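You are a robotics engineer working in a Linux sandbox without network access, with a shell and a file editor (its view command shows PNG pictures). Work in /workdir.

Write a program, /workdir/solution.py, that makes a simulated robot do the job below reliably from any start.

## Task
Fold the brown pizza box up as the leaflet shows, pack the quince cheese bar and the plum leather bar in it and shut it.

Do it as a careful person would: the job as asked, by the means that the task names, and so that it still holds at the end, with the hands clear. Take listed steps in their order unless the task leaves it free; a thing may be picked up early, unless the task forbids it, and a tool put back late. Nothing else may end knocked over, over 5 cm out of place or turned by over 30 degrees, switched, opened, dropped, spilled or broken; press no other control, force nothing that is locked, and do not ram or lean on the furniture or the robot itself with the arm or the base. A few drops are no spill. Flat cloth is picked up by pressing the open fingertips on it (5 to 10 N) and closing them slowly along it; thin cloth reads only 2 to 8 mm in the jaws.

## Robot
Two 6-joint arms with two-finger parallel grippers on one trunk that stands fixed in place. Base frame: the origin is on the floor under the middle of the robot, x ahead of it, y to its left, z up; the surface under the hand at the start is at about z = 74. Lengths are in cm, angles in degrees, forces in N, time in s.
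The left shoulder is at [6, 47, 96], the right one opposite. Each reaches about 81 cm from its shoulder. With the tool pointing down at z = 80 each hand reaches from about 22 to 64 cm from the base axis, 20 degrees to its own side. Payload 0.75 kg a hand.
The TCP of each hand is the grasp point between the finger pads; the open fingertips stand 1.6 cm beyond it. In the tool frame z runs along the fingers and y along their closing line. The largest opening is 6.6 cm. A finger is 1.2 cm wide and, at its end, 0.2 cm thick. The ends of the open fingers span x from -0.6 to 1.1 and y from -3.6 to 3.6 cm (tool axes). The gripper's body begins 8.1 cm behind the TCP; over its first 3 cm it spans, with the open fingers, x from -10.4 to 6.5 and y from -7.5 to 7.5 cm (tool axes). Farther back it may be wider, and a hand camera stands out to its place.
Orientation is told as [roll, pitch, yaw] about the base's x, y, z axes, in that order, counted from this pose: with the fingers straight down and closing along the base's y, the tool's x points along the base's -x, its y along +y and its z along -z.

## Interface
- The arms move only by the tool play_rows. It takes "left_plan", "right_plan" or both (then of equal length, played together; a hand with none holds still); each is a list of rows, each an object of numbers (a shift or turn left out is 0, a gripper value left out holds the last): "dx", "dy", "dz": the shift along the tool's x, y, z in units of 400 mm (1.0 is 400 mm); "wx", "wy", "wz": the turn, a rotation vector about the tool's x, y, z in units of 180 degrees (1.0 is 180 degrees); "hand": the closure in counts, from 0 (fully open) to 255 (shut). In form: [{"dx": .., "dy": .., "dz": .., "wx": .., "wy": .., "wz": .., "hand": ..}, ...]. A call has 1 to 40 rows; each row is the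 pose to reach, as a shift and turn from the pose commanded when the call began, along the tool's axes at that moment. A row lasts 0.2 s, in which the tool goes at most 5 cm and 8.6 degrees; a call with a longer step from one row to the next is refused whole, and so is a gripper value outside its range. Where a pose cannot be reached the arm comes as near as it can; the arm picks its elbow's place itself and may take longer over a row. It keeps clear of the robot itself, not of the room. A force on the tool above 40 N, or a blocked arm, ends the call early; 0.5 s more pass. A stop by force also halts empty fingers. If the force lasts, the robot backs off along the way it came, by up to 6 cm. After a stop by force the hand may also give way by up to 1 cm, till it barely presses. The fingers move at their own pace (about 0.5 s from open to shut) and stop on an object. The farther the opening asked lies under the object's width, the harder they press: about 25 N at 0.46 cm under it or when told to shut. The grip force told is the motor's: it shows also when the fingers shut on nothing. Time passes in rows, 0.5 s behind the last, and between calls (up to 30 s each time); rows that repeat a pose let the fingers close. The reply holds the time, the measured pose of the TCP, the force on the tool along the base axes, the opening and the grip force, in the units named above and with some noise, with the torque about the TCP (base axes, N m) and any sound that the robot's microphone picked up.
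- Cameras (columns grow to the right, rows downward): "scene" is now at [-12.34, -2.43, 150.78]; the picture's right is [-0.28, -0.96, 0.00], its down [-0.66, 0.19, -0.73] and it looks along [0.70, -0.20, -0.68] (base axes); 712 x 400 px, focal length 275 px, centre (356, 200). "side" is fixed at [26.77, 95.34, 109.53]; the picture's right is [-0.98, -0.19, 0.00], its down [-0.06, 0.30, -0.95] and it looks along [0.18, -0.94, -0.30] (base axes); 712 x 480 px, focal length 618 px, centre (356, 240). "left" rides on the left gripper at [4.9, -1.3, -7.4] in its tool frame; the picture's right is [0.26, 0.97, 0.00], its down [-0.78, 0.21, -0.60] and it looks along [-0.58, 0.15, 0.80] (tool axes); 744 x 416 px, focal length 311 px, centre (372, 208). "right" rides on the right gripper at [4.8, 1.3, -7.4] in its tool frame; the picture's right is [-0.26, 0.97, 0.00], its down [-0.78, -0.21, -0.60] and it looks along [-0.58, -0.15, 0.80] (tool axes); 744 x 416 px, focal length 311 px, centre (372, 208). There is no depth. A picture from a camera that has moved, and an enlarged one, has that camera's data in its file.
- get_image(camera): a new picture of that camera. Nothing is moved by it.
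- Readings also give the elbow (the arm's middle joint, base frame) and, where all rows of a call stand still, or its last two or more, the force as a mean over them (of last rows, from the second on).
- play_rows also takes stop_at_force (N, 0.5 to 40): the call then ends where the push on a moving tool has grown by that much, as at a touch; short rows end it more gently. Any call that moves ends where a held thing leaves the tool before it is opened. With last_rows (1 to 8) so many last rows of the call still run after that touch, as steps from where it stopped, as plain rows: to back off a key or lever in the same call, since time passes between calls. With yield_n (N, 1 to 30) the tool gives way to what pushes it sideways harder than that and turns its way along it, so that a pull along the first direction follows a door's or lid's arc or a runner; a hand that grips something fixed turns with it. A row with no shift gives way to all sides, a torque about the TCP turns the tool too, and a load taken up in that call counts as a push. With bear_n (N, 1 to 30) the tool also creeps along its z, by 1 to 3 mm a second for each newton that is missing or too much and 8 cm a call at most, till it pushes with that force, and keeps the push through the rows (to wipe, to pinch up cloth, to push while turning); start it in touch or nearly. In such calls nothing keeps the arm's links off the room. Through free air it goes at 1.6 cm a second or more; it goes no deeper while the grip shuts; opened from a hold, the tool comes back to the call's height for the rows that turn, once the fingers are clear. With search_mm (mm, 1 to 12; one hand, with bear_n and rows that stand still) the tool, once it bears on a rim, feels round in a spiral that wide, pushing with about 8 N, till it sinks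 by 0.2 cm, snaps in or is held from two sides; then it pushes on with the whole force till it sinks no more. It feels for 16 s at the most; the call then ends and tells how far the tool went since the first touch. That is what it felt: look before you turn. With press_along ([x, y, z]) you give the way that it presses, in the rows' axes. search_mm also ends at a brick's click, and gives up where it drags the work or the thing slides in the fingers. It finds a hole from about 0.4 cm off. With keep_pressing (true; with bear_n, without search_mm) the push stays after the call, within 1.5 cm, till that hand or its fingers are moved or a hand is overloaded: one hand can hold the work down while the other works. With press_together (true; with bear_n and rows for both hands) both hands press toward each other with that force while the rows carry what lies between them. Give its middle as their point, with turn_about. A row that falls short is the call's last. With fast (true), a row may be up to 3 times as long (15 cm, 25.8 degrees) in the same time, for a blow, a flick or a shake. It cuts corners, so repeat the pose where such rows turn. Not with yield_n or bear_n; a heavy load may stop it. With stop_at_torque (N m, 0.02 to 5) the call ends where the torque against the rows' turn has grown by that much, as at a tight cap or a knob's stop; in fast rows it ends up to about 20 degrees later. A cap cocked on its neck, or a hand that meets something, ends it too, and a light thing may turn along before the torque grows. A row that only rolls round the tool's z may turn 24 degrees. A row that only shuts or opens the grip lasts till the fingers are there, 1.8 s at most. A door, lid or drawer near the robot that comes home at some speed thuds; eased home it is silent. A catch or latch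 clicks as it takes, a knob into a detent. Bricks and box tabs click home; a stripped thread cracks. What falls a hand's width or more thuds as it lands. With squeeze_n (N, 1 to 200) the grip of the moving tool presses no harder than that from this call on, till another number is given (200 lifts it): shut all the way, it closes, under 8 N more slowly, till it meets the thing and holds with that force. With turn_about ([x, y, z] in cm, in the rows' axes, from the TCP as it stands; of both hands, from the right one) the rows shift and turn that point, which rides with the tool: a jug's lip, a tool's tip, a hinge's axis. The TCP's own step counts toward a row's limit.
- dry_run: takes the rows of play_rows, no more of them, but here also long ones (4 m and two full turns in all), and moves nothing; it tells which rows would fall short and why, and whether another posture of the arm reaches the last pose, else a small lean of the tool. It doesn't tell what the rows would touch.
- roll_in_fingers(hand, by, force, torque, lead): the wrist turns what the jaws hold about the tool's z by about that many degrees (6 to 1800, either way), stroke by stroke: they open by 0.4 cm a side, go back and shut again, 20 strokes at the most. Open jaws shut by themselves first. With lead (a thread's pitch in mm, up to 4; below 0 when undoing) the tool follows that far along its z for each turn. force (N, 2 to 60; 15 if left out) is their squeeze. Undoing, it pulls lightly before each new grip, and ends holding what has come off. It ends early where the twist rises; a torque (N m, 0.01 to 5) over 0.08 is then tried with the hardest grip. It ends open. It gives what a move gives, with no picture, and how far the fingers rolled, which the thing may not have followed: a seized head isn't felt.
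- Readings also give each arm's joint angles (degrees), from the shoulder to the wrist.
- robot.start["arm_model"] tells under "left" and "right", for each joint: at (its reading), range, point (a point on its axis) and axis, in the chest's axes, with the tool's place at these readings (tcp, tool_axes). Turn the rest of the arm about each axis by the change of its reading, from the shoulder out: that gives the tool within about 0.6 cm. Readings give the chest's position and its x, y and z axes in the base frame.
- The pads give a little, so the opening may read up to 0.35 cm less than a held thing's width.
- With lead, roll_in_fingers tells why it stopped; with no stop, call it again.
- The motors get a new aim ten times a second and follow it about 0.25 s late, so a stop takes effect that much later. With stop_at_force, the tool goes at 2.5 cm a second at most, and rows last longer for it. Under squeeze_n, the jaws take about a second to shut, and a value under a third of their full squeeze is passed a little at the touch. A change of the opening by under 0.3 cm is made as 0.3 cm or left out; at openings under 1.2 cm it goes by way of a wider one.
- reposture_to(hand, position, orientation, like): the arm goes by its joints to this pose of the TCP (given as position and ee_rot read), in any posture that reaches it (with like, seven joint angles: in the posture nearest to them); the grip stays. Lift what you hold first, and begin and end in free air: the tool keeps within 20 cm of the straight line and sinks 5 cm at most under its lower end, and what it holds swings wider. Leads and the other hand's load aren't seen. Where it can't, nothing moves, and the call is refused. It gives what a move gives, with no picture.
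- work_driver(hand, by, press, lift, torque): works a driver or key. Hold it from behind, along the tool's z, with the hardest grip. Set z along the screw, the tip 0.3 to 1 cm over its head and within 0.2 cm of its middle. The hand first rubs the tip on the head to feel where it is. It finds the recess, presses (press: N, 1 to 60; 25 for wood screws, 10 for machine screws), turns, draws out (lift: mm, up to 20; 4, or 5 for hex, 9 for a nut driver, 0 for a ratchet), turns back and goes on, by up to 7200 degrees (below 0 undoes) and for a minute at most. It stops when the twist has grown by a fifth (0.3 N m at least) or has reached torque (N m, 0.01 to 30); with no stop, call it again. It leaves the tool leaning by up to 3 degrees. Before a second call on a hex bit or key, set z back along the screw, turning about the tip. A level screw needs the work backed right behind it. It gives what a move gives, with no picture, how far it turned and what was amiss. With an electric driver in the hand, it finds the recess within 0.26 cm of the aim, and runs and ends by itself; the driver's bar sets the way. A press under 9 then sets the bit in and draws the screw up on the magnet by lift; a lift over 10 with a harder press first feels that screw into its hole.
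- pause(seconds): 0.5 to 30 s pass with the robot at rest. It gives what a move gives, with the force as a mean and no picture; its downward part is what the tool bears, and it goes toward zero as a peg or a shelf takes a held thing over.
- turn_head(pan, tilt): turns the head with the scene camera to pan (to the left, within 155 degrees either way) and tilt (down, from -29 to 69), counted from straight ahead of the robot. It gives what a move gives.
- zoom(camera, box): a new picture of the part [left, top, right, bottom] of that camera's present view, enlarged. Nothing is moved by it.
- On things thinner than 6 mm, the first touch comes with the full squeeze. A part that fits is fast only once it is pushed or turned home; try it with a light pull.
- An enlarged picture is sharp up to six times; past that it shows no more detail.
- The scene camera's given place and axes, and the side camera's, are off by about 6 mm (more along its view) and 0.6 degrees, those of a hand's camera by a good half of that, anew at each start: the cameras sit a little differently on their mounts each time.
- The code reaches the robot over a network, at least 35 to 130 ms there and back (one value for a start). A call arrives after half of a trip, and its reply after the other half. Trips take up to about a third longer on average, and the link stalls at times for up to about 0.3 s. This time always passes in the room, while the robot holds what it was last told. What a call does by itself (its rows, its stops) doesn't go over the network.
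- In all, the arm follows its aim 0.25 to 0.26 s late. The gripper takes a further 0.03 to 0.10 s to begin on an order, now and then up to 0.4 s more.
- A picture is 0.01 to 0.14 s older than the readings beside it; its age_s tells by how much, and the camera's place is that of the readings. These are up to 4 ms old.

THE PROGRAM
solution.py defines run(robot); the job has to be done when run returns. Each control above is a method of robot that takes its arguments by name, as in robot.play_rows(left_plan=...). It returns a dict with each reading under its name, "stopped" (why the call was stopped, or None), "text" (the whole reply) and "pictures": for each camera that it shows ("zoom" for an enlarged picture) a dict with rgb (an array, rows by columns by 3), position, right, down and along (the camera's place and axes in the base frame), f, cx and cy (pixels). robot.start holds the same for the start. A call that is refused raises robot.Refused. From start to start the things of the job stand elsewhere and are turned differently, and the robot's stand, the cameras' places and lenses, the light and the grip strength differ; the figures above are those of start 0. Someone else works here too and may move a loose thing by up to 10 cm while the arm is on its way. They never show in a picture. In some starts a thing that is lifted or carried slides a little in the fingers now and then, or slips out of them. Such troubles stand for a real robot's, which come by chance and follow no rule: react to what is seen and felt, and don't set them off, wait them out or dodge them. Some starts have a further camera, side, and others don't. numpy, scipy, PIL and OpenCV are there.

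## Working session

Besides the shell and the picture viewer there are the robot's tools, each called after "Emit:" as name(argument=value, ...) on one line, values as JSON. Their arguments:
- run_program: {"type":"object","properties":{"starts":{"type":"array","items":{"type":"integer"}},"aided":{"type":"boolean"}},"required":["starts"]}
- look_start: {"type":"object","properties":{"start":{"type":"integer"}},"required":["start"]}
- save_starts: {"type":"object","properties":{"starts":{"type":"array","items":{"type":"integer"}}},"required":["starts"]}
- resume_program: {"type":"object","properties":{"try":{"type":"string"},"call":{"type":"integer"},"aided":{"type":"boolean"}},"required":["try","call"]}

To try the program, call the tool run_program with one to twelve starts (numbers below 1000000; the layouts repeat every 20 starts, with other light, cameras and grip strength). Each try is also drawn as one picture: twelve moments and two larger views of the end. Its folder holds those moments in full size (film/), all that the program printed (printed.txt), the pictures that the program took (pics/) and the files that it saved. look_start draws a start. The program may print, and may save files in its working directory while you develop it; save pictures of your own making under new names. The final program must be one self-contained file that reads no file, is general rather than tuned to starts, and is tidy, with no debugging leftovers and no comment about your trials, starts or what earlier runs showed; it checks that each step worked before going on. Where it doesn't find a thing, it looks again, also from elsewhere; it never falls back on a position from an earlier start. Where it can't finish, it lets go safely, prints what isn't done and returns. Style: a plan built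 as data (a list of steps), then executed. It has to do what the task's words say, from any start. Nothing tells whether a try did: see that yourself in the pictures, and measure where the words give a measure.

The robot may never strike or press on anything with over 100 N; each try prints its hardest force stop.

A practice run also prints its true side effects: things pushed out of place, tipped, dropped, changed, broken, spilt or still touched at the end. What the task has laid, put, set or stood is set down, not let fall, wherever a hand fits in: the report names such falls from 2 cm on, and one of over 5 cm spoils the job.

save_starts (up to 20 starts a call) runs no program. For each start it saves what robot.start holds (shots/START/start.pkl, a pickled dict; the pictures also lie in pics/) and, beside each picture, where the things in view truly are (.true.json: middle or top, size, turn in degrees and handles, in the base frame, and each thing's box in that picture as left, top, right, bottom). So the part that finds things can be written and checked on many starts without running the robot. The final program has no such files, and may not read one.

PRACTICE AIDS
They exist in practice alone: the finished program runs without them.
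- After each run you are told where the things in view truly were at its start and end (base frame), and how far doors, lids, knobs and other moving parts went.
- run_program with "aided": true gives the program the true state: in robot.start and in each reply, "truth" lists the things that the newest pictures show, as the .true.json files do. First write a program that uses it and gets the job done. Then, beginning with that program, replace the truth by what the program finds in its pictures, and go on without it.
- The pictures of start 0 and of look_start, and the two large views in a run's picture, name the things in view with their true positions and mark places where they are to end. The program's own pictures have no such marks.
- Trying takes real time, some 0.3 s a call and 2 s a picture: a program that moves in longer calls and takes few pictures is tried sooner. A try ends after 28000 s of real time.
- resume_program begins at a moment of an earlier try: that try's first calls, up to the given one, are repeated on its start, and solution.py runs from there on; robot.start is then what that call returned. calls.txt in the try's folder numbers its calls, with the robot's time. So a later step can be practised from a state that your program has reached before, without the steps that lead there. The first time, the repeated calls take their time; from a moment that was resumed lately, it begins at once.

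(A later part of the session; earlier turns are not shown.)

View /workdir/runs/096_start99/film.png

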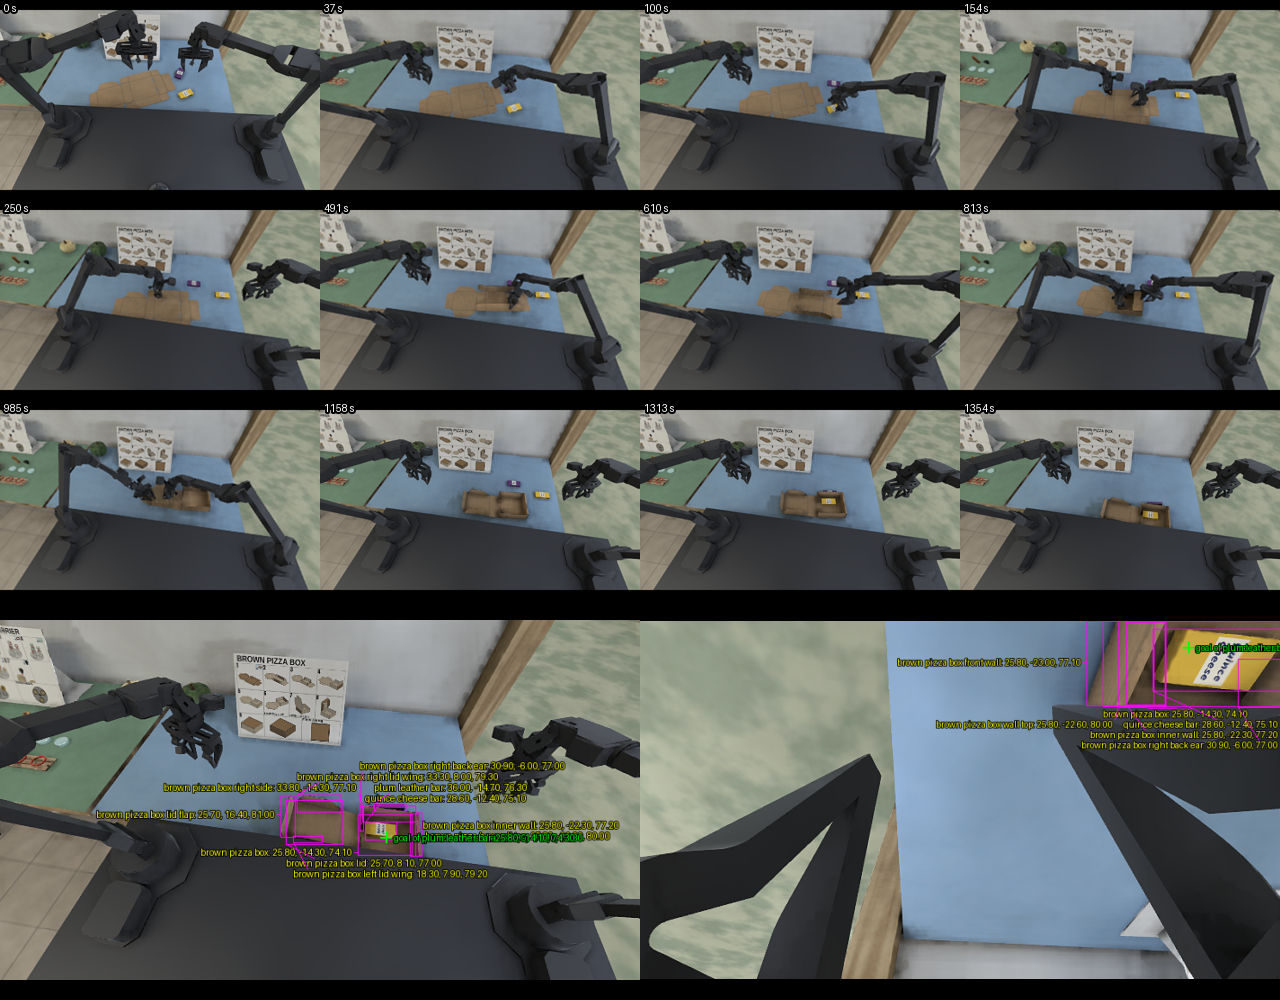

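```bash
cd /workdir && md5sum solution.py tmp/final_a.py && wc -l solution.py && grep -n "def " solution.py | sed -n 1,200p
```

```text
129e3b83c06319e7c90897dd6f7acc5d  solution.py
129e3b83c06319e7c90897dd6f7acc5d  tmp/final_a.py
1792 solution.py
30:def vec(*a):
34:def unit(a):
38:def turn(rotvec):
42:def rot(axis, degrees):
46:def rotvec(matrix):
50:def wrap(degrees):
54:def sind(degrees):
58:def cosd(degrees):
62:def lean(azimuth, tilt, roll=0.0):
83:    def __init__(self, name):
92:    def links(self, q):
100:    def forward(self, q):
103:    def inverse(self, tcp, axes, near=None):
120:    def load(self, q):
132:    def true_joints(self, motors):
135:    def motors_for(self, joints):
138:    def tip_of(self, motors):
142:    def motors_at(self, tip, axes, near=None):
148:    def view(self, motors):
151:    def give(self, q, push):
160:    def order(self, motors, push):
168:    def restart(self, sent, motors):
172:def margin(q):
177:def plan_rows(start, poses):
187:def in_steps(starts, orders):
202:    def __init__(self, robot):
210:    def call(self, control, **arguments):
217:    def read(self, name):
221:    def opening(self, name):
224:    def force(self, name):
227:    def motors(self, name):
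232:    def tip(self, name):
235:    def goal(self, name):
238:    def resume(self, name):
242:    def command(self, name, tcp, axes, like):
253:    def bear_again(self, name):
261:    def reposture(self, name, tip, axes):
267:    def straight(self, name, way, pace=3.5, spin=6.0):
282:    def curved(self, name, tip, axes, closure):
297:    def play(self, rows, jolts=0, **options):
322:    def move(self, name, *way, pace=3.5, spin=6.0, **options):
325:    def swing(self, **goals):
328:    def settle(self, *names, within=0.08, rounds=4):
344:    def picture(self, camera):
350:def project(view, points):
357:def axes_of(view):
361:def placed(view, position, axes):
365:def mounted(mount, tcp, axes):
369:def shifted(view, x):
373:def sample(image, pixels):
378:def in_view(view, points, border=4):
384:def across(view, points, tangents, outward):
392:def warmth(rgb):
398:def brightness(rgb):
402:def robust_step(residual, x, prior, scale):
418:def mirrored(half):
422:def panels():
432:        def flipped(corners, end=1):
448:def rims():
464:def frame(pose):
469:def placements(pose, angles):
479:def rim_points(placement, chosen):
484:def depth_of_card(view, placement, pixels):
498:def silhouette(view, placement):
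512:def fit_outline(view, pose, angles, camera_prior, pose_prior, reaches, loose=()):
517:    def box(y):
533:        def residual(y):
540:def search_blank(view):
559:def finger_edges():
575:def fit_mount(mount, pictures):
595:def fit_arms(arms, sights, mounts, pose):
600:    def unpack(y):
606:    def misses(y):
614:    def residual(y):
632:def chroma(rgb):
637:def ground(corner, cell, size, high=0.0):
643:def oblong(place, long, wide):
647:def drawn(outlines, corner=MAP_FROM, cell=MAP_CELL, size=MAP_SIZE):
655:def distance_to(cells):
659:def on_map(values, points):
664:def panel_outlines(pose, angles):
669:def map_table(view, known):
682:def search_bar(view, name, middle, reach, cell):
710:def fluted_edges():
723:    def __init__(self, view):
734:    def dim_foot(self, pose):
741:    def cover(self, placement):
748:    def score(self, pose, angles):
761:    def locate(self, pose, angles, turns):
774:    def scan(self, pose, angles, choices, pull=0.004):
779:    def misfit(self, pose, angles):
784:def fit_box(view, pose, angles, reaches, loose=()):
790:def measure_from(evidence, pose, angles, unsure, turns):
796:    def span(part, step):
813:def measure_box(view, pose, guesses, unsure, turns):
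821:def apart(a, b):
843:def closure(width):
847:def tool(along, closing):
854:def stroke_shape(length, start, goal, anchor, steepest):
856:    def corner(angle):
874:def hull_of(way):
879:def guard_gaps(points):
884:def bearing(force, lever=np.zeros(3)):
889:def stroke_stages(crease, inward, slant, length, start, goal, anchor, steepest, force, first=0.0):
895:    def pose(tilt, width, grip, up=0.0):
910:def prise_stages(crease, inward, slant, tilt, goal=58):
915:    def landing(high, grip, force=0.0):
918:    def turned(angle, grip, force, up=0.0):
928:def edge_of(inward, angle):
933:def cam_pose(crease, inward, slant, angle, force=0.0, up=0.0):
942:def clamp_stages(corner, along, inward):
946:    def pose(far, inner, outer, up=0.0):
954:def twist_stages(crease, axis, flat, start):
956:    def pose(angle, grip, up=0.0):
966:def carry_stages(source, target, tilt, cant, clear):
968:    def pose(place, high, grip):
979:def nudge_stages(source, slide, axes):
1002:    def __init__(self, robot):
1010:    def at(self, u, v, z=0.0):
1014:    def way(self, u, v, z=0.0):
1017:    def expect(self, angles):
1022:    def earlier(self, what):
1028:    def ease(self, name, stages):
1040:    def either(self, name, stages):
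1045:    def travel(self, clear=9.0, **goals):
1060:    def approach(self, name, stages, within=0.08, held=False):
1069:    def park(self, *names):
1074:    def back_off(self):
1085:    def zoom(self, points, border):
1094:    def zoom_on_box(self, border=3.0):
1097:    def look(self):
1110:    def confirm(self):
1118:    def find_box(self):
1130:    def survey(self):
1136:    def find_bars(self):
1143:    def bar(self, name):
1156:    def viewpoints(self, name, count):
1172:    def calibrate(self):
1201:    def align_scene(self):
1207:    def pad(self, name, u, v, pose=None, tilt=30):
1213:    def hold(self, force, **pads):
1221:    def steady(self, name, force=12.0):
1225:    def lift(self, *names):
1229:    def drag(self, target):
1238:        def ease(name, spot):
1257:    def on_front(self, width=0.0, lean_out=0.0, force=0.0, pitch=0.0, up=0.0):
1263:    def take_front(self):
1270:    def leave_front(self, up=7.0):
1273:    def shift(self, target):
1284:    def bring(self, station):
1298:    def stroke(self, name, stages, squeeze):
1306:    def prise(self, name, crease, inward, slant):
1320:    def crush(self, name, crease, inward, slant, start, goal):
1324:        def pose(angle, force=0.0, up=0.0):
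1328:        def reached():
1347:    def fold_side(self, sign):
1370:    def stands(self, part):
1374:    def fold_ears(self, end):
1397:    def lift_inner_wall(self):
1404:    def roll_way(self):
1408:        def pose(tip, tilt, width, push=(0, 0)):
1413:        def heading(angle):
1427:    def rock_wall(self, home):
1440:    def press_ridge(self):
1446:        def leaning(width):
1449:        def pose(force, back=0.0, aside=0.0):
1465:    def fold_front(self):
1469:        def home():
1493:    def raise_back(self):
1497:        def pose(slope, back=0.0, width=0.0):
1519:    def fold_rim(self, sign):
1526:        def pose(angle, force=0.0, back=0.0, up=0.0, width=0.0):
1557:    def wing_folded(self, part):
1562:    def carry_way(self, source, target, clear, wanted=15):
1574:    def holds_bar(self):
1577:    def carry(self, name, target, clear):
1605:    def room_needed(self):
1611:    def in_the_way(self):
1615:    def is_clear(self):
1619:    def within_reach(self, place):
1622:    def nudge(self, name, others):
1638:    def set_aside(self, name):
1651:    def clear_away(self):
1654:    def pack(self, name):
1661:    def packed(self, name):
1667:    def on_lid(self, wall, lid, far):
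1672:    def on_flap(self, lid, flap, back=0.0):
1677:    def heading(self, angle):
1680:    def behind_lid(self, wall, lid, far):
1684:    def draw_back(self):
1687:    def tip_flat_lid(self):
1701:    def tip_bent_lid(self):
1712:    def tuck_flap(self, goal):
1731:    def shut_lid(self):
1742:def folded(least, *parts):
1769:def carry_out(job, step):
1786:def run(robot):
```

```bash
cd /workdir && ls runs | tail -20 && sed -n 645,730p runs/096_start99/calls.txt | cut -c1-220 && cat runs/096_start99/printed.txt | tail -30
```

```text
092_start77
092_start78
092_start79
093_start78
094_start101
094_start108
094_start115
095_start101
096_start80
096_start81
096_start82
096_start83
096_start85
096_start86
096_start88
096_start89
096_start91
096_start92
096_start94
096_start99
645 1211.7 s play_rows
646 1212.5 s play_rows
647 1212.5 s zoom
648 1215.5 s play_rows
649 1217.7 s play_rows
650 1219.3 s play_rows
651 1221.4 s play_rows
652 1221.5 s zoom
653 1226.7 s play_rows
654 1227.4 s play_rows
655 1228.2 s play_rows
656 1228.2 s get_image
657 1228.3 s zoom
658 1233.4 s play_rows
659 1235.0 s play_rows
660 1238.0 s play_rows
661 1238.8 s reposture_to
662 1239.7 s reposture_to
663 1241.0 s play_rows
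664 1243.2 s play_rows
665 1247.5 s play_rows
666 1247.5 s zoom
667 1249.3 s get_image
668 1251.8 s play_rows
669 1251.8 s get_image
670 1256.9 s play_rows
671 1257.7 s play_rows
672 1257.7 s get_image
673 1258.5 s play_rows
674 1259.3 s play_rows
675 1260.1 s play_rows
676 1260.1 s get_image
677 1260.2 s zoom
678 1269.0 s play_rows
679 1270.5 s play_rows
680 1273.0 s play_rows
681 1275.5 s play_rows
682 1278.2 s play_rows
683 1282.3 s play_rows
684 1282.4 s zoom
685 1283.3 s zoom
686 1284.2 s get_image
687 1286.5 s play_rows
688 1287.4 s play_rows
689 1287.4 s zoom
690 1290.4 s play_rows
691 1294.0 s play_rows
692 1295.6 s play_rows
693 1297.7 s play_rows
694 1297.8 s zoom
695 1302.9 s play_rows
696 1303.7 s play_rows
697 1304.5 s play_rows
698 1304.5 s get_image
699 1306.7 s play_rows
700 1310.9 s play_rows
701 1311.0 s zoom
702 1312.8 s get_image
703 1315.3 s play_rows
704 1315.4 s get_image
705 1317.6 s play_rows
706 1318.4 s play_rows
707 1319.2 s play_rows
708 1319.9 s play_rows
709 1320.7 s play_rows
710 1320.7 s get_image
711 1321.6 s play_rows
712 1328.2 s play_rows
713 1329.0 s play_rows
714 1329.7 s play_rows
715 1330.5 s play_rows
716 1330.5 s get_image
717 1330.6 s zoom
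718 1339.5 s play_rows
719 1341.0 s play_rows
720 1343.7 s play_rows
721 1346.5 s play_rows
722 1350.7 s play_rows
723 1350.8 s zoom
724 1352.6 s zoom
725 1354.5 s get_image
Could not pack the plum leather bar at this go: the plum leather bar is not between the fingers
Could not pack the plum leather bar at this go: the plum leather bar is not between the fingers
Could not pack the plum leather bar at this go: the plum leather bar is not where it was
Could not pack the plum leather bar at this go: the plum leather bar is not between the fingers
Not done: pack the plum leather bar; shut the lid
```

```bash
cd /workdir && sed -n 820,1230p solution.py
```

```text
def apart(a, b):
    """How far two poses differ, in cm at the box's rim."""
    return np.linalg.norm((a - b)[:2]) + abs(wrap(a[2] - b[2])) / 5


# ---------------------------------------------------------------- moves on the card
WALL, TOP, INNER, EAR_WIDE = 5.82, 0.67, 5.56, 5.3
SIDE_AT, END_AT, EAR_AT = 8.15, 8.65, 8.32
JAWS = 2 * HALF_OPEN
TAPER, BACK = 0.088, 0.418
GUARD, GUARD_HIGH = 17.8, 83.0
BODY = np.array([(-10.8, 0, -12.6), (6.1, 0, -9.6), (1.1, 7.5, -9.7), (1.1, -7.5, -9.7), (-3.4, 7.5, -12.6), (-3.4, -7.5, -12.6)])
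OPEN, SHUT = 0.0, 255.0
STEEP = 55  # from this angle on, a side is pushed over by its top edge
OVER_BAR, OVER_WALL = 3.4, 8.2
# front wall, wall top, inner wall, fingertip's place on the inner wall, tilt, other fingertip's gap, push forward and down
ROLL = np.array([(0, 0, 14, 4.3, 48, 9, 0, 0), (20, 8, 27, 4.0, 48, 9, 0, 0), (50, 9, 26, 3.2, 48, 4, 0, 0), (75, 8, 22, 2.2, 44, 3, 0, 0),
                 (90, 10, 22, 1.6, 38, 2, 0, 0), (90, 35, 24, 1.6, 34, 1.3, 0.5, 1), (90, 62, 24, 1.6, 30, 0.6, 0.5, 2), (90, 84, 22, 1.6, 26, 0.3, 0, 4),
                 (90, 90, 30, 1.6, 22, 0.2, 0, 5), (90, 90, 45, 1.7, 18, 0.1, 0, 4), (90, 90, 58, 2.2, 12, 0.1, 0, 3), (90, 88, 66, 4.0, 6, 0, 0, 2)])
PARK = {"left": (vec(30, 38, 96), lean(-20, 0)), "right": (vec(30, -38, 96), lean(20, 0))}


def closure(width):
    return float(np.clip(255 * (1 - width / JAWS), 0, 255))


def tool(along, closing):
    """Tool axes from the way the fingers point and the line on which they close."""
    z = unit(along)
    y = unit(closing - z * (closing @ z))
    return np.stack([np.cross(y, z), y, z], 1)


def stroke_shape(length, start, goal, anchor, steepest):
    """Rows of (tilt, width, angle) for jaws that fold a flap while one fingertip stays inside its crease."""
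    def corner(angle):
        return vec(-length * cosd(angle) - 0.15 * sind(angle) - anchor, length * sind(angle) - 0.15 * cosd(angle) - 0.15)

    height, rows = max(corner(start)[1], 0.0), []
    for angle in np.arange(start, goal + 1.9, 2.0):
        edge = corner(angle)
        share = min(height / np.linalg.norm(edge), 1)
        tilt = max(0.0, np.degrees(np.arctan2(edge[1], -edge[0]) - np.arcsin(share)))
        if tilt > steepest or share > 0.95:
            break
        out, up = vec(-cosd(tilt), sind(tilt)), vec(sind(tilt), cosd(tilt))
        normal = vec(-sind(angle), -cosd(angle))
        by_edge = edge @ out - TAPER * (edge @ up)
        by_tip = (0.15 - vec(anchor, 0.15) @ normal) / max(out @ normal, 1e-3)
        rows.append((tilt, by_edge if angle - tilt < 85 else by_tip, angle))
    return np.array(rows)


def hull_of(way):
    """The outermost points of the gripper's body all along a way."""
    return np.concatenate([tip + BODY @ axes.T for tip, axes, *_ in way])


def guard_gaps(points):
    """How far points are ahead of the robot's own body."""
    return points[:, 0] + 0.4 * np.maximum(0, points[:, 2] - GUARD_HIGH) - GUARD


def bearing(force, lever=np.zeros(3)):
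    """The push of a fingertip that bears down, at a lever from the middle of the jaws."""
    return np.r_[-Z * force, np.cross(lever, -Z * force) / 100]


def stroke_stages(crease, inward, slant, length, start, goal, anchor, steepest, force, first=0.0):
    """One fingertip pins the card inside a crease while the jaws tilt and close, so that the other brings the flap over."""
    axis, upright = np.cross(Z, inward), tool(rot(inward, slant) @ -Z, inward)
    pin = crease + inward * anchor + Z * (CARD + 0.5 * abs(sind(slant)))
    shape = stroke_shape(length, start, goal, anchor, steepest)

    def pose(tilt, width, grip, up=0.0):
        lever = rot(axis, tilt) @ inward * width / 2
        return pin - lever + Z * up, rot(axis, tilt) @ upright, grip, bearing(0 if up else force * (1 - tilt / 170), lever)

    bite = closure(shape[0, 1] - 0.6)
    fold = [pose(t, shape[0, 1], bite) for t in np.arange(first, 0, 0.5)]
    fold += [pose(t, w, closure(w - 0.6 * min(1, (goal - a) / 30))) for t, w, a in shape]
    back = [(t, w) for t, w, _ in shape[:2:-3]]
    back += [(back[-1][0], w) for w in np.r_[np.linspace(back[-1][1], JAWS, 3)[1:], JAWS]]
    leave = [pose(t, w, closure(before))[:3] + (bearing(force / 2),) for (_, before), (t, w) in zip(back, back[1:])]
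    leave += [pose(back[-1][0], JAWS, OPEN, up) for up in (0.6, 7.0)]
    return ([pose(first, JAWS, OPEN, 0.7)], [pose(first, JAWS, OPEN, 0.3), pose(first, JAWS, OPEN, 0.05), pose(first, JAWS, OPEN)],
            [pose(first, shape[0, 1], bite)] * 4, fold + fold[-1:] * 2, leave)


def prise_stages(crease, inward, slant, tilt, goal=58):
    """Jaws take an ear by its edges, the inner fingertip in the slit beside it, and turn it up with its side."""
    axis, upright, low = np.cross(Z, inward), tool(rot(inward, slant) @ -Z, inward), Z * 0.5 * abs(sind(slant))
    bite = closure(EAR_WIDE - 0.7)

    def landing(high, grip, force=0.0):
        return crease - inward * 2.85 + low + Z * high, rot(axis, tilt) @ upright, grip, bearing(force)

    def turned(angle, grip, force, up=0.0):
        swing = rot(axis, angle)
        middle = crease + Z * CARD / 2 + swing @ (low - inward * (3.5 if grip == OPEN else 2.95) + Z * (up - CARD / 2))
        return middle, swing @ upright, grip, bearing(force, swing @ inward * min(2.6, angle / 4))

    return ([landing(1.0, OPEN)], [landing(0.4, OPEN), landing(0.15, OPEN), landing(0.15, OPEN, 7)], [landing(0.15, bite, 7)] * 6,
            [turned(a, bite, 8) for a in np.r_[0:goal:1.2, goal, goal]] + [turned(a, bite, 4) for a in np.arange(goal, 27, -3.0)],
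            [turned(28, OPEN, 0)] * 3 + [turned(25, OPEN, 0, up) for up in (0.3, 0.6, 1.0, 2.0, 4.0, 6.0)])


def edge_of(inward, angle):
    """Where the outer corner of a wall's top edge is, seen from the table under its crease."""
    return Z * CARD / 2 + (WALL * sind(angle) - CARD / 2 * cosd(angle)) * Z - (WALL * cosd(angle) + CARD / 2 * sind(angle)) * inward


def cam_pose(crease, inward, slant, angle, force=0.0, up=0.0):
    """Shut fingers, tilting inward, whose back bears on the top edge of a wall."""
    swing = rot(np.cross(Z, inward), np.interp(angle, (58, 125, 145), (0, 37, 49 - 0.3 * slant)))
    axes, deep = swing @ tool(rot(inward, slant) @ -Z, inward), np.interp(angle, (60, 105, 130), (3.0, 2.4, 3.0))
    lever = swing @ inward * (0.17 + BACK * deep) - axes[:, 2] * deep
    push = force * rot(np.cross(Z, inward), np.interp(angle, (95, 140), (0, 75))) @ inward
    return crease + edge_of(inward, angle) - lever + Z * up, axes, SHUT, np.r_[push, np.cross(lever, push) / 100]


def clamp_stages(corner, along, inward):
    """Jaws lay a folded ear flat against its side: one fingertip pushes it round, the other backs the side from outside."""
    axes = tool(along * 0.4 - Z, inward)

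    def pose(far, inner, outer, up=0.0):
        return corner + along * far + inward * (inner - outer) / 2 + Z * up, axes, closure(inner + outer)

    shut = [pose(2.9, 3.0, 0.6), pose(3.0, 2.4, 0.4), pose(3.1, 1.6, 0.3), pose(3.2, 0.9, 0.2), pose(3.2, 0.45, 0.15)]
    return ([pose(-3.0, 3.2, 1.2, 3.0)], [pose(-3.0, 3.2, 1.2), pose(2.7, 3.2, 1.2), pose(2.7, 3.2, 1.2)],
            shut + [shut[-1][:2] + (SHUT,)] * 4, [pose(3.0, inner, 0.2) for inner in (0.9, 1.6, 2.4, 3.2, 3.2)] + [pose(0.0, 3.2, 0.2), pose(-1.5, 3.2, 0.2), pose(-1.5, 3.2, 0.2, 3.0)])


def twist_stages(crease, axis, flat, start):
    """Jaws pinch a standing ear from above and turn it about its crease."""
    def pose(angle, grip, up=0.0):
        out = rot(axis, angle) @ flat
        return crease + out * 3.7 + Z * up, tool(-Z, np.cross(axis, out)), grip

    ajar = closure(2.5)
    return ([pose(start, OPEN, 3)], [pose(start, OPEN)] + [pose(start, SHUT)] * 4,
            [pose(a, SHUT) for a in np.r_[start:150:5, 150, 150]],
            [pose(a, SHUT) for a in range(150, 89, -7)] + [pose(90, ajar)] * 3 + [pose(90, ajar, 3.5)])


def carry_stages(source, target, tilt, cant, clear):
    """Jaws take a bar by its long sides and set it down elsewhere; places are (x, y, yaw, height of what it lies on)."""
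    def pose(place, high, grip):
        return vec(place[0], place[1], TABLE + high), rot(Z, place[2]) @ rot(X, cant) @ lean(0, tilt), grip

    low, ajar, far = 0.35 + 0.5 * sind(tilt) + 2.3 * abs(sind(cant)), closure(BAR_WIDE + 0.9), np.linalg.norm((target - source)[:2])
    before = source + np.r_[(target - source)[:2], wrap(target[2] - source[2]), 0] * max(0, 1 - 18 / max(far, 1))
    level = OVER_BAR if far > 18 else clear
    return ([pose(source, 10, OPEN), pose(source, max(clear, 5), OPEN)], [pose(source, source[3] + low, OPEN)] + [pose(source, source[3] + low, SHUT)] * 6,
            [pose(source, level, SHUT), pose(before, level, SHUT)], [pose(before, clear, SHUT), pose(target, clear, SHUT)],
            [pose(target, target[3] + low - 0.15, SHUT)] * 2, [pose(target, target[3] + low + 0.1, grip) for grip in (SHUT, ajar, ajar, ajar)] + [pose(target, 10, ajar)])


def nudge_stages(source, slide, axes):
    """Fingertips rest lightly on a bar and slide it."""
    top, ajar, force = np.r_[source[:2], TABLE + BAR_HIGH + 0.3], closure(2.5), bearing(4)
    return ([(top + Z, axes, ajar)], [(top, axes, ajar), (top, axes, ajar, force)],
            [(top + slide, axes, ajar, force)], [(top + slide + Z * up, axes, ajar) for up in (0.3, 2, 7)])


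# ---------------------------------------------------------------- the job
# Where the box has to lie (x, y, yaw) for the arms to reach each fold, and how far off it may be.
STATIONS = {"far side": (vec(32.5, 2, 4), vec(2.6, 3, 4)), "far side, over": (vec(33, 2, 4), vec(1.8, 3, 4)),
            "near side": (vec(38.7, -4.6, 8), vec(1.9, 2.6, 4)), "near side, over": (vec(39.2, -5.4, 7), vec(1.3, 2.2, 5)),
            "ears": (vec(35, 1, 0), vec(1.8, 3, 3.5)), "walls": (vec(35, 1, 0), vec(3, 4, 4.5)),
            "near wing": (vec(38, -14.5, -4), vec(2, 2.5, 4)), "lid": (vec(35.5, -12, 6.5), vec(2, 3, 3.5))}
WORK_AREA = np.array([(15, -29), (52.5, -29), (52.5, 60), (15, 60)])
ROLL_LANE = np.array([(27, -40), (43.5, -40), (43.5, 0), (27, 0)])
HANDY, RIDGE_AT = vec(42, -32), 37.5
OTHER = {"left": "right", "right": "left"}
SEATS = {QUINCE: 2.8, PLUM: -2.8}


class Job:
    """What is known of the box and the bars, and the moves that fold and pack them."""

    def __init__(self, robot):
        self.hands = Hands(robot)
        self.pose, self.bars = None, {}
        self.angles, self.last_seen = dict.fromkeys(PANELS, 0.0), dict.fromkeys(PANELS, 0.0)
        self.scene, self.scene_error, self.table, self.room = None, np.zeros(6), None, None
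        self.unsure, self.goes = set(), Counter()
        self.calibrated = self.locked = self.raised = self.troubled = False

    def at(self, u, v, z=0.0):
        origin, axes = frame(self.pose)
        return origin + axes @ vec(u, v, z)

    def way(self, u, v, z=0.0):
        return rot(Z, self.pose[2]) @ vec(u, v, z)

    def expect(self, angles):
        """Notes the angles at which a move should leave some panels; the next look measures them anew."""
        self.angles.update(angles)
        self.unsure.update(angles)

    def earlier(self, what):
        """How often this was tried before."""
        self.goes[what] += 1
        return self.goes[what] - 1

    # ------------------------------------------------------------ getting about
    def ease(self, name, stages):
        """How far the arm stays from its joints' limits, a straight wrist, the robot's body and what stands on the table."""
        arm, way = self.hands.arms[name], [pose for stage in stages for pose in stage]
        joints = [arm.inverse(tip - axes @ TIP, axes) for tip, axes, *_ in way]
        if any(q is None for q in joints) or np.abs(np.diff(joints, axis=0)).max(initial=0) > 120:
            return -99
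        body = hull_of(way)
        tcp, axes = arm.forward(arm.motors_for(joints[guard_gaps(body).argmin() // len(BODY)]))
        own = min(10 * guard_gaps(hull_of([(tcp + axes @ TIP, axes)])).min(),
                  *(min(margin(q), q[4] + 0.01 * (180 - abs(q[5]))) for q in joints))
        return own - 60 if own < 4 else min(own, 5 * on_map(self.room, body - 0.2 * (body[:, 2:] - TABLE) * X).min())

    def either(self, name, stages):
        """The stages with the hand one way round or the other, whichever is easier."""
        turned = [[(tip, axes @ rot(Z, 180), *rest) for tip, axes, *rest in stage] for stage in stages]
        return max(stages, turned, key=lambda s: self.ease(name, s))

    def travel(self, clear=9.0, **goals):
        """Takes hands up, across and down to poses (tip, axes, closure)."""
        h, top = self.hands, TABLE + clear
        low = {name: h.straight(name, [(h.goal(name)[0] * (1, 1, 0) + Z * top, None, None)])
               for name in goals if h.goal(name)[0][2] < top - 0.5}
        if low:
            h.play(low)
        for name in goals:
            if h.arms[name].lost:
                h.reposture(name, *h.goal(name))
        h.swing(**{name: (tip + Z * max(0, top - tip[2]), axes, grip) for name, (tip, axes, grip, *_) in goals.items()})
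        low = {name: h.straight(name, [goal], pace=2.5) for name, goal in goals.items() if goal[0][2] < top}
        if low:
            h.play(low)

    def approach(self, name, stages, within=0.08, held=False):
        """Takes a hand to the first of the stages, the easier way round, and gives the others."""
        above, *rest = self.either(name, stages)
        self.travel(**{name: above[0]})
        self.hands.settle(name, within=within)
        if not held:
            self.confirm()
        return rest

    def park(self, *names):
        away = [name for name in names or PARK if np.linalg.norm(self.hands.goal(name)[0] - PARK[name][0]) > 1]
        if away:
            self.travel(**{name: PARK[name] + (OPEN,) for name in away})

    def back_off(self):
        """After a mishap: opens the jaws where they are and draws the hands out along their fingers."""
        h, self.troubled = self.hands, True
        for name in sorted(h.arms, key=lambda name: h.arms[name].push.any()):
            tip, axes = h.tip(name)
            ajar = closure(h.opening(name) + 1.5)
            if tip[2] < TABLE + 15:
                with suppress(Failed, h.robot.Refused):
                    h.move(name, *[(tip, axes, ajar)] * 3, (tip - axes[:, 2] * 4 + Z, axes, ajar), pace=1.0)

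    # ------------------------------------------------------------ looking
    def zoom(self, points, border):
        """An enlarged picture from the head that holds these points."""
        around = (points[:, None] + border * np.array([X, -X, Y, -Y])).reshape(-1, 3)
        pixels, size = project(self.scene, around), vec(*self.scene["rgb"].shape[1::-1])
        half = size * min(0.5, (np.ptp(pixels, axis=0) / size).max() / 2)
        middle = np.clip((pixels.min(0) + pixels.max(0)) / 2, half, size - half)
        reply = self.hands.call("zoom", camera="scene", box=np.r_[middle - half, middle + half].astype(int).tolist())
        return shifted(reply["pictures"]["zoom"], self.scene_error)

    def zoom_on_box(self, border=3.0):
        return self.zoom(np.concatenate(panel_outlines(self.pose, self.angles) + panel_outlines(self.pose, {})), border)

    def look(self):
        """Measures the box's pose and folds; where they don't fit the picture, it looks wider and doubts every fold."""
        for border, swing in ((3, 14), (3, 6), (14, 45), (3, 6), (3, 6)):
            view, before = self.zoom_on_box(border), self.pose
            guesses = [self.angles, self.last_seen] if self.troubled else [self.angles]
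            self.pose, angles, misfit = measure_box(view, self.pose, guesses, self.unsure, range(-swing, swing + 1, 2))
            if border < 10 and misfit < 0.02 and apart(self.pose, before) < 3:
                self.angles, self.last_seen, self.unsure = angles, dict(angles), set()
                return
            if border > 10:
                self.unsure.update(part for part in PANELS if part.split()[-1] in RANGES)
        raise Failed("the box does not look as it should")

    def confirm(self):
        """Makes sure that the box still lies where a hand is about to touch it."""
        view = self.zoom_on_box()
        stayed = fit_box(view, self.pose, self.angles, (4, 3))[2]
        there, _, moved = fit_box(view, Evidence(view).locate(self.pose, self.angles, range(-15, 16, 3)), self.angles, (10, 5, 3))
        if moved > max(40, 1.15 * stayed + 10) and apart(there, self.pose) > 1.2:
            raise Failed("the box has been moved")

    def find_box(self):
        h = self.hands
        for name in PARK:
            h.reposture(name, *PARK[name])
        for pan, tilt in ((8, 56), (8, 45), (35, 50), (-20, 50)):
            h.call("turn_head", pan=pan, tilt=tilt)
            self.scene = h.picture("scene")
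            self.pose, score = search_blank(self.scene)
            if score > 0.4:
                return self.survey()
        raise Failed("no flat box is in sight")

    def survey(self):
        """Finds the bars and maps the table around them and the box."""
        view = self.find_bars()
        known = [oblong(place, BAR_LONG + 1, BAR_WIDE + 1) for place in self.bars.values() if place is not None]
        self.table, self.room = map_table(view, known + panel_outlines(self.pose, self.angles))

    def find_bars(self):
        view = shifted(self.hands.picture("scene"), self.scene_error)
        for name in BAR_HUES:
            place, score = search_bar(view, name, vec(45, -10), 36, 0.4)
            self.bars[name] = place if score > 0.3 else None
        return view

    def bar(self, name):
        """Where a bar lies; if the head does not see it, the right hand's camera looks from above."""
        for x, y in product((36, 50, 27), (-12, -30)):
            if self.bars[name] is None:
                over = self.either("right", [[(vec(x, y, TABLE + 18), lean(60, 15), OPEN)]])
                if self.ease("right", over) > 5:
                    self.travel(clear=18, right=over[0][0])
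                    place, score = search_bar(self.hands.picture("right"), name, vec(x, y), 20, 0.3)
                    self.bars[name] = place if score > 0.4 else None
        if self.bars[name] is None:
            raise Failed(f"the {name} is not in sight")
        return self.bars[name]

    def viewpoints(self, name, count):
        """Poses from which a hand's camera sees much of the blank, with the joints set as differently as the work will set them."""
        arm, chance, poses = self.hands.arms[name], np.random.default_rng(self.earlier("viewpoints")), []
        rim = rim_points(placements(self.pose, {}), silhouette(self.scene, placements(self.pose, {}))[0])
        for k in range(8000):
            tip = vec(chance.uniform(24, 50), chance.uniform(-20, 20) + self.pose[1] / 2 - 6 * arm.side, TABLE + chance.uniform(6, 11))
            axes = lean(arm.side * chance.uniform(30, 100), chance.uniform(0, 45), chance.uniform(-100, 100))
            view, body = mounted(arm.mount, tip - axes @ TIP, axes), hull_of([(tip, axes)])
            seen = in_view(view, rim, 30) & (np.linalg.norm(rim - view["position"], axis=1) < 32)
            if seen.mean() > 0.4 - k / 40000 and body[:, 0].min() > 22 and body[:, 2].min() > TABLE + 5:
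                if self.ease(name, [[(tip, axes)]]) > 16 and on_map(self.room, tip[None])[0] > 8:
                    poses.append((tip, axes, OPEN))
            if len(poses) == count:
                return sorted(poses, key=lambda pose: arm.motors_at(*pose[:2])[5])
        raise Failed(f"the {name} hand cannot look at the box")

    def calibrate(self):
        """Measures the arms' joint errors and the cameras' places against the flat blank."""
        h, sights, mounts = self.hands, [], {}
        self.park()
        self.scene_error = np.zeros(6)
        self.pose = search_blank(h.picture("scene"))[0]
        self.pose = self.pose + fit_outline(self.zoom_on_box(), self.pose, {}, [0.6] * 6, (3, 3, 5), (25, 15, 8, 4, 4))[0][6:]
        self.align_scene()
        for name, arm in h.arms.items():
            pictures = []
            for pose in self.viewpoints(name, 10):
                h.swing(**{name: pose})
                view = h.picture(name)
                pictures.append(view)
                x, info, count = fit_outline(view, self.pose, {}, (2, 2, 2, 5, 5, 5), [1e-3] * 3, (60, 60, 40, 40, 25, 15, 8, 5, 4, 4))
                spread = np.linalg.inv(info[:6, :6]) + np.diag([0.05] * 3 + [0.1] * 3) ** 2
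                if count > 60:
                    sights.append((name, h.motors(name), shifted(view, x), np.linalg.cholesky(np.linalg.inv(spread)).T))
            mounts[name] = fit_mount(arm.mount, pictures)
            self.park(name)
            self.confirm()
        self.pose, misses = fit_arms(h.arms, sights, mounts, self.pose)
        agreed = Counter(sight[0] for sight, miss in zip(sights, misses) if np.linalg.norm(miss[:3]) < 0.5)
        if min(agreed[name] for name in h.arms) < 6:
            raise Failed("the hands' pictures do not agree")
        self.align_scene()
        self.survey()
        self.calibrated = True

    def align_scene(self):
        """Corrects the head camera's place so that it shows the flat blank at its pose."""
        self.scene_error = np.zeros(6)
        self.scene_error = fit_outline(self.zoom_on_box(), self.pose, {}, [0.8] * 6, [1e-3] * 3, (25, 15, 8, 4, 4))[0][:6]

    # ------------------------------------------------------------ holding and shifting the box
    def pad(self, name, u, v, pose=None, tilt=30):
        """The pose of open fingers that rest on the flat card."""
        pose = self.pose if pose is None else pose
        origin, axes = frame(pose)
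        return origin + axes @ vec(u, v, CARD + 0.5 * sind(tilt)), lean(pose[2] + 90 * self.hands.arms[name].side, tilt)

    def hold(self, force, **pads):
        h = self.hands
        self.travel(**{name: (tip + Z * 1.2, axes, OPEN) for name, (tip, axes) in pads.items()})
        h.settle(*pads, within=0.15, rounds=2)
        self.confirm()
        h.play({name: h.straight(name, [(tip, axes, OPEN), (tip, axes, OPEN, bearing(force))], pace=0.5)
                for name, (tip, axes) in pads.items()})

    def steady(self, name, force=12.0):
        """Holds the blank down at that hand's end."""
        self.hold(force, **{name: self.pad(name, 0, 18 if name == "left" else -16)})

    def lift(self, *names):
        h = self.hands
        h.play({name: h.straight(name, [(h.tip(name)[0] + Z * up, None, None) for up in (0.3, 3.0)]) for name in names})

    def drag(self, target):
        """Slides the blank under both hands' fingertips."""
```

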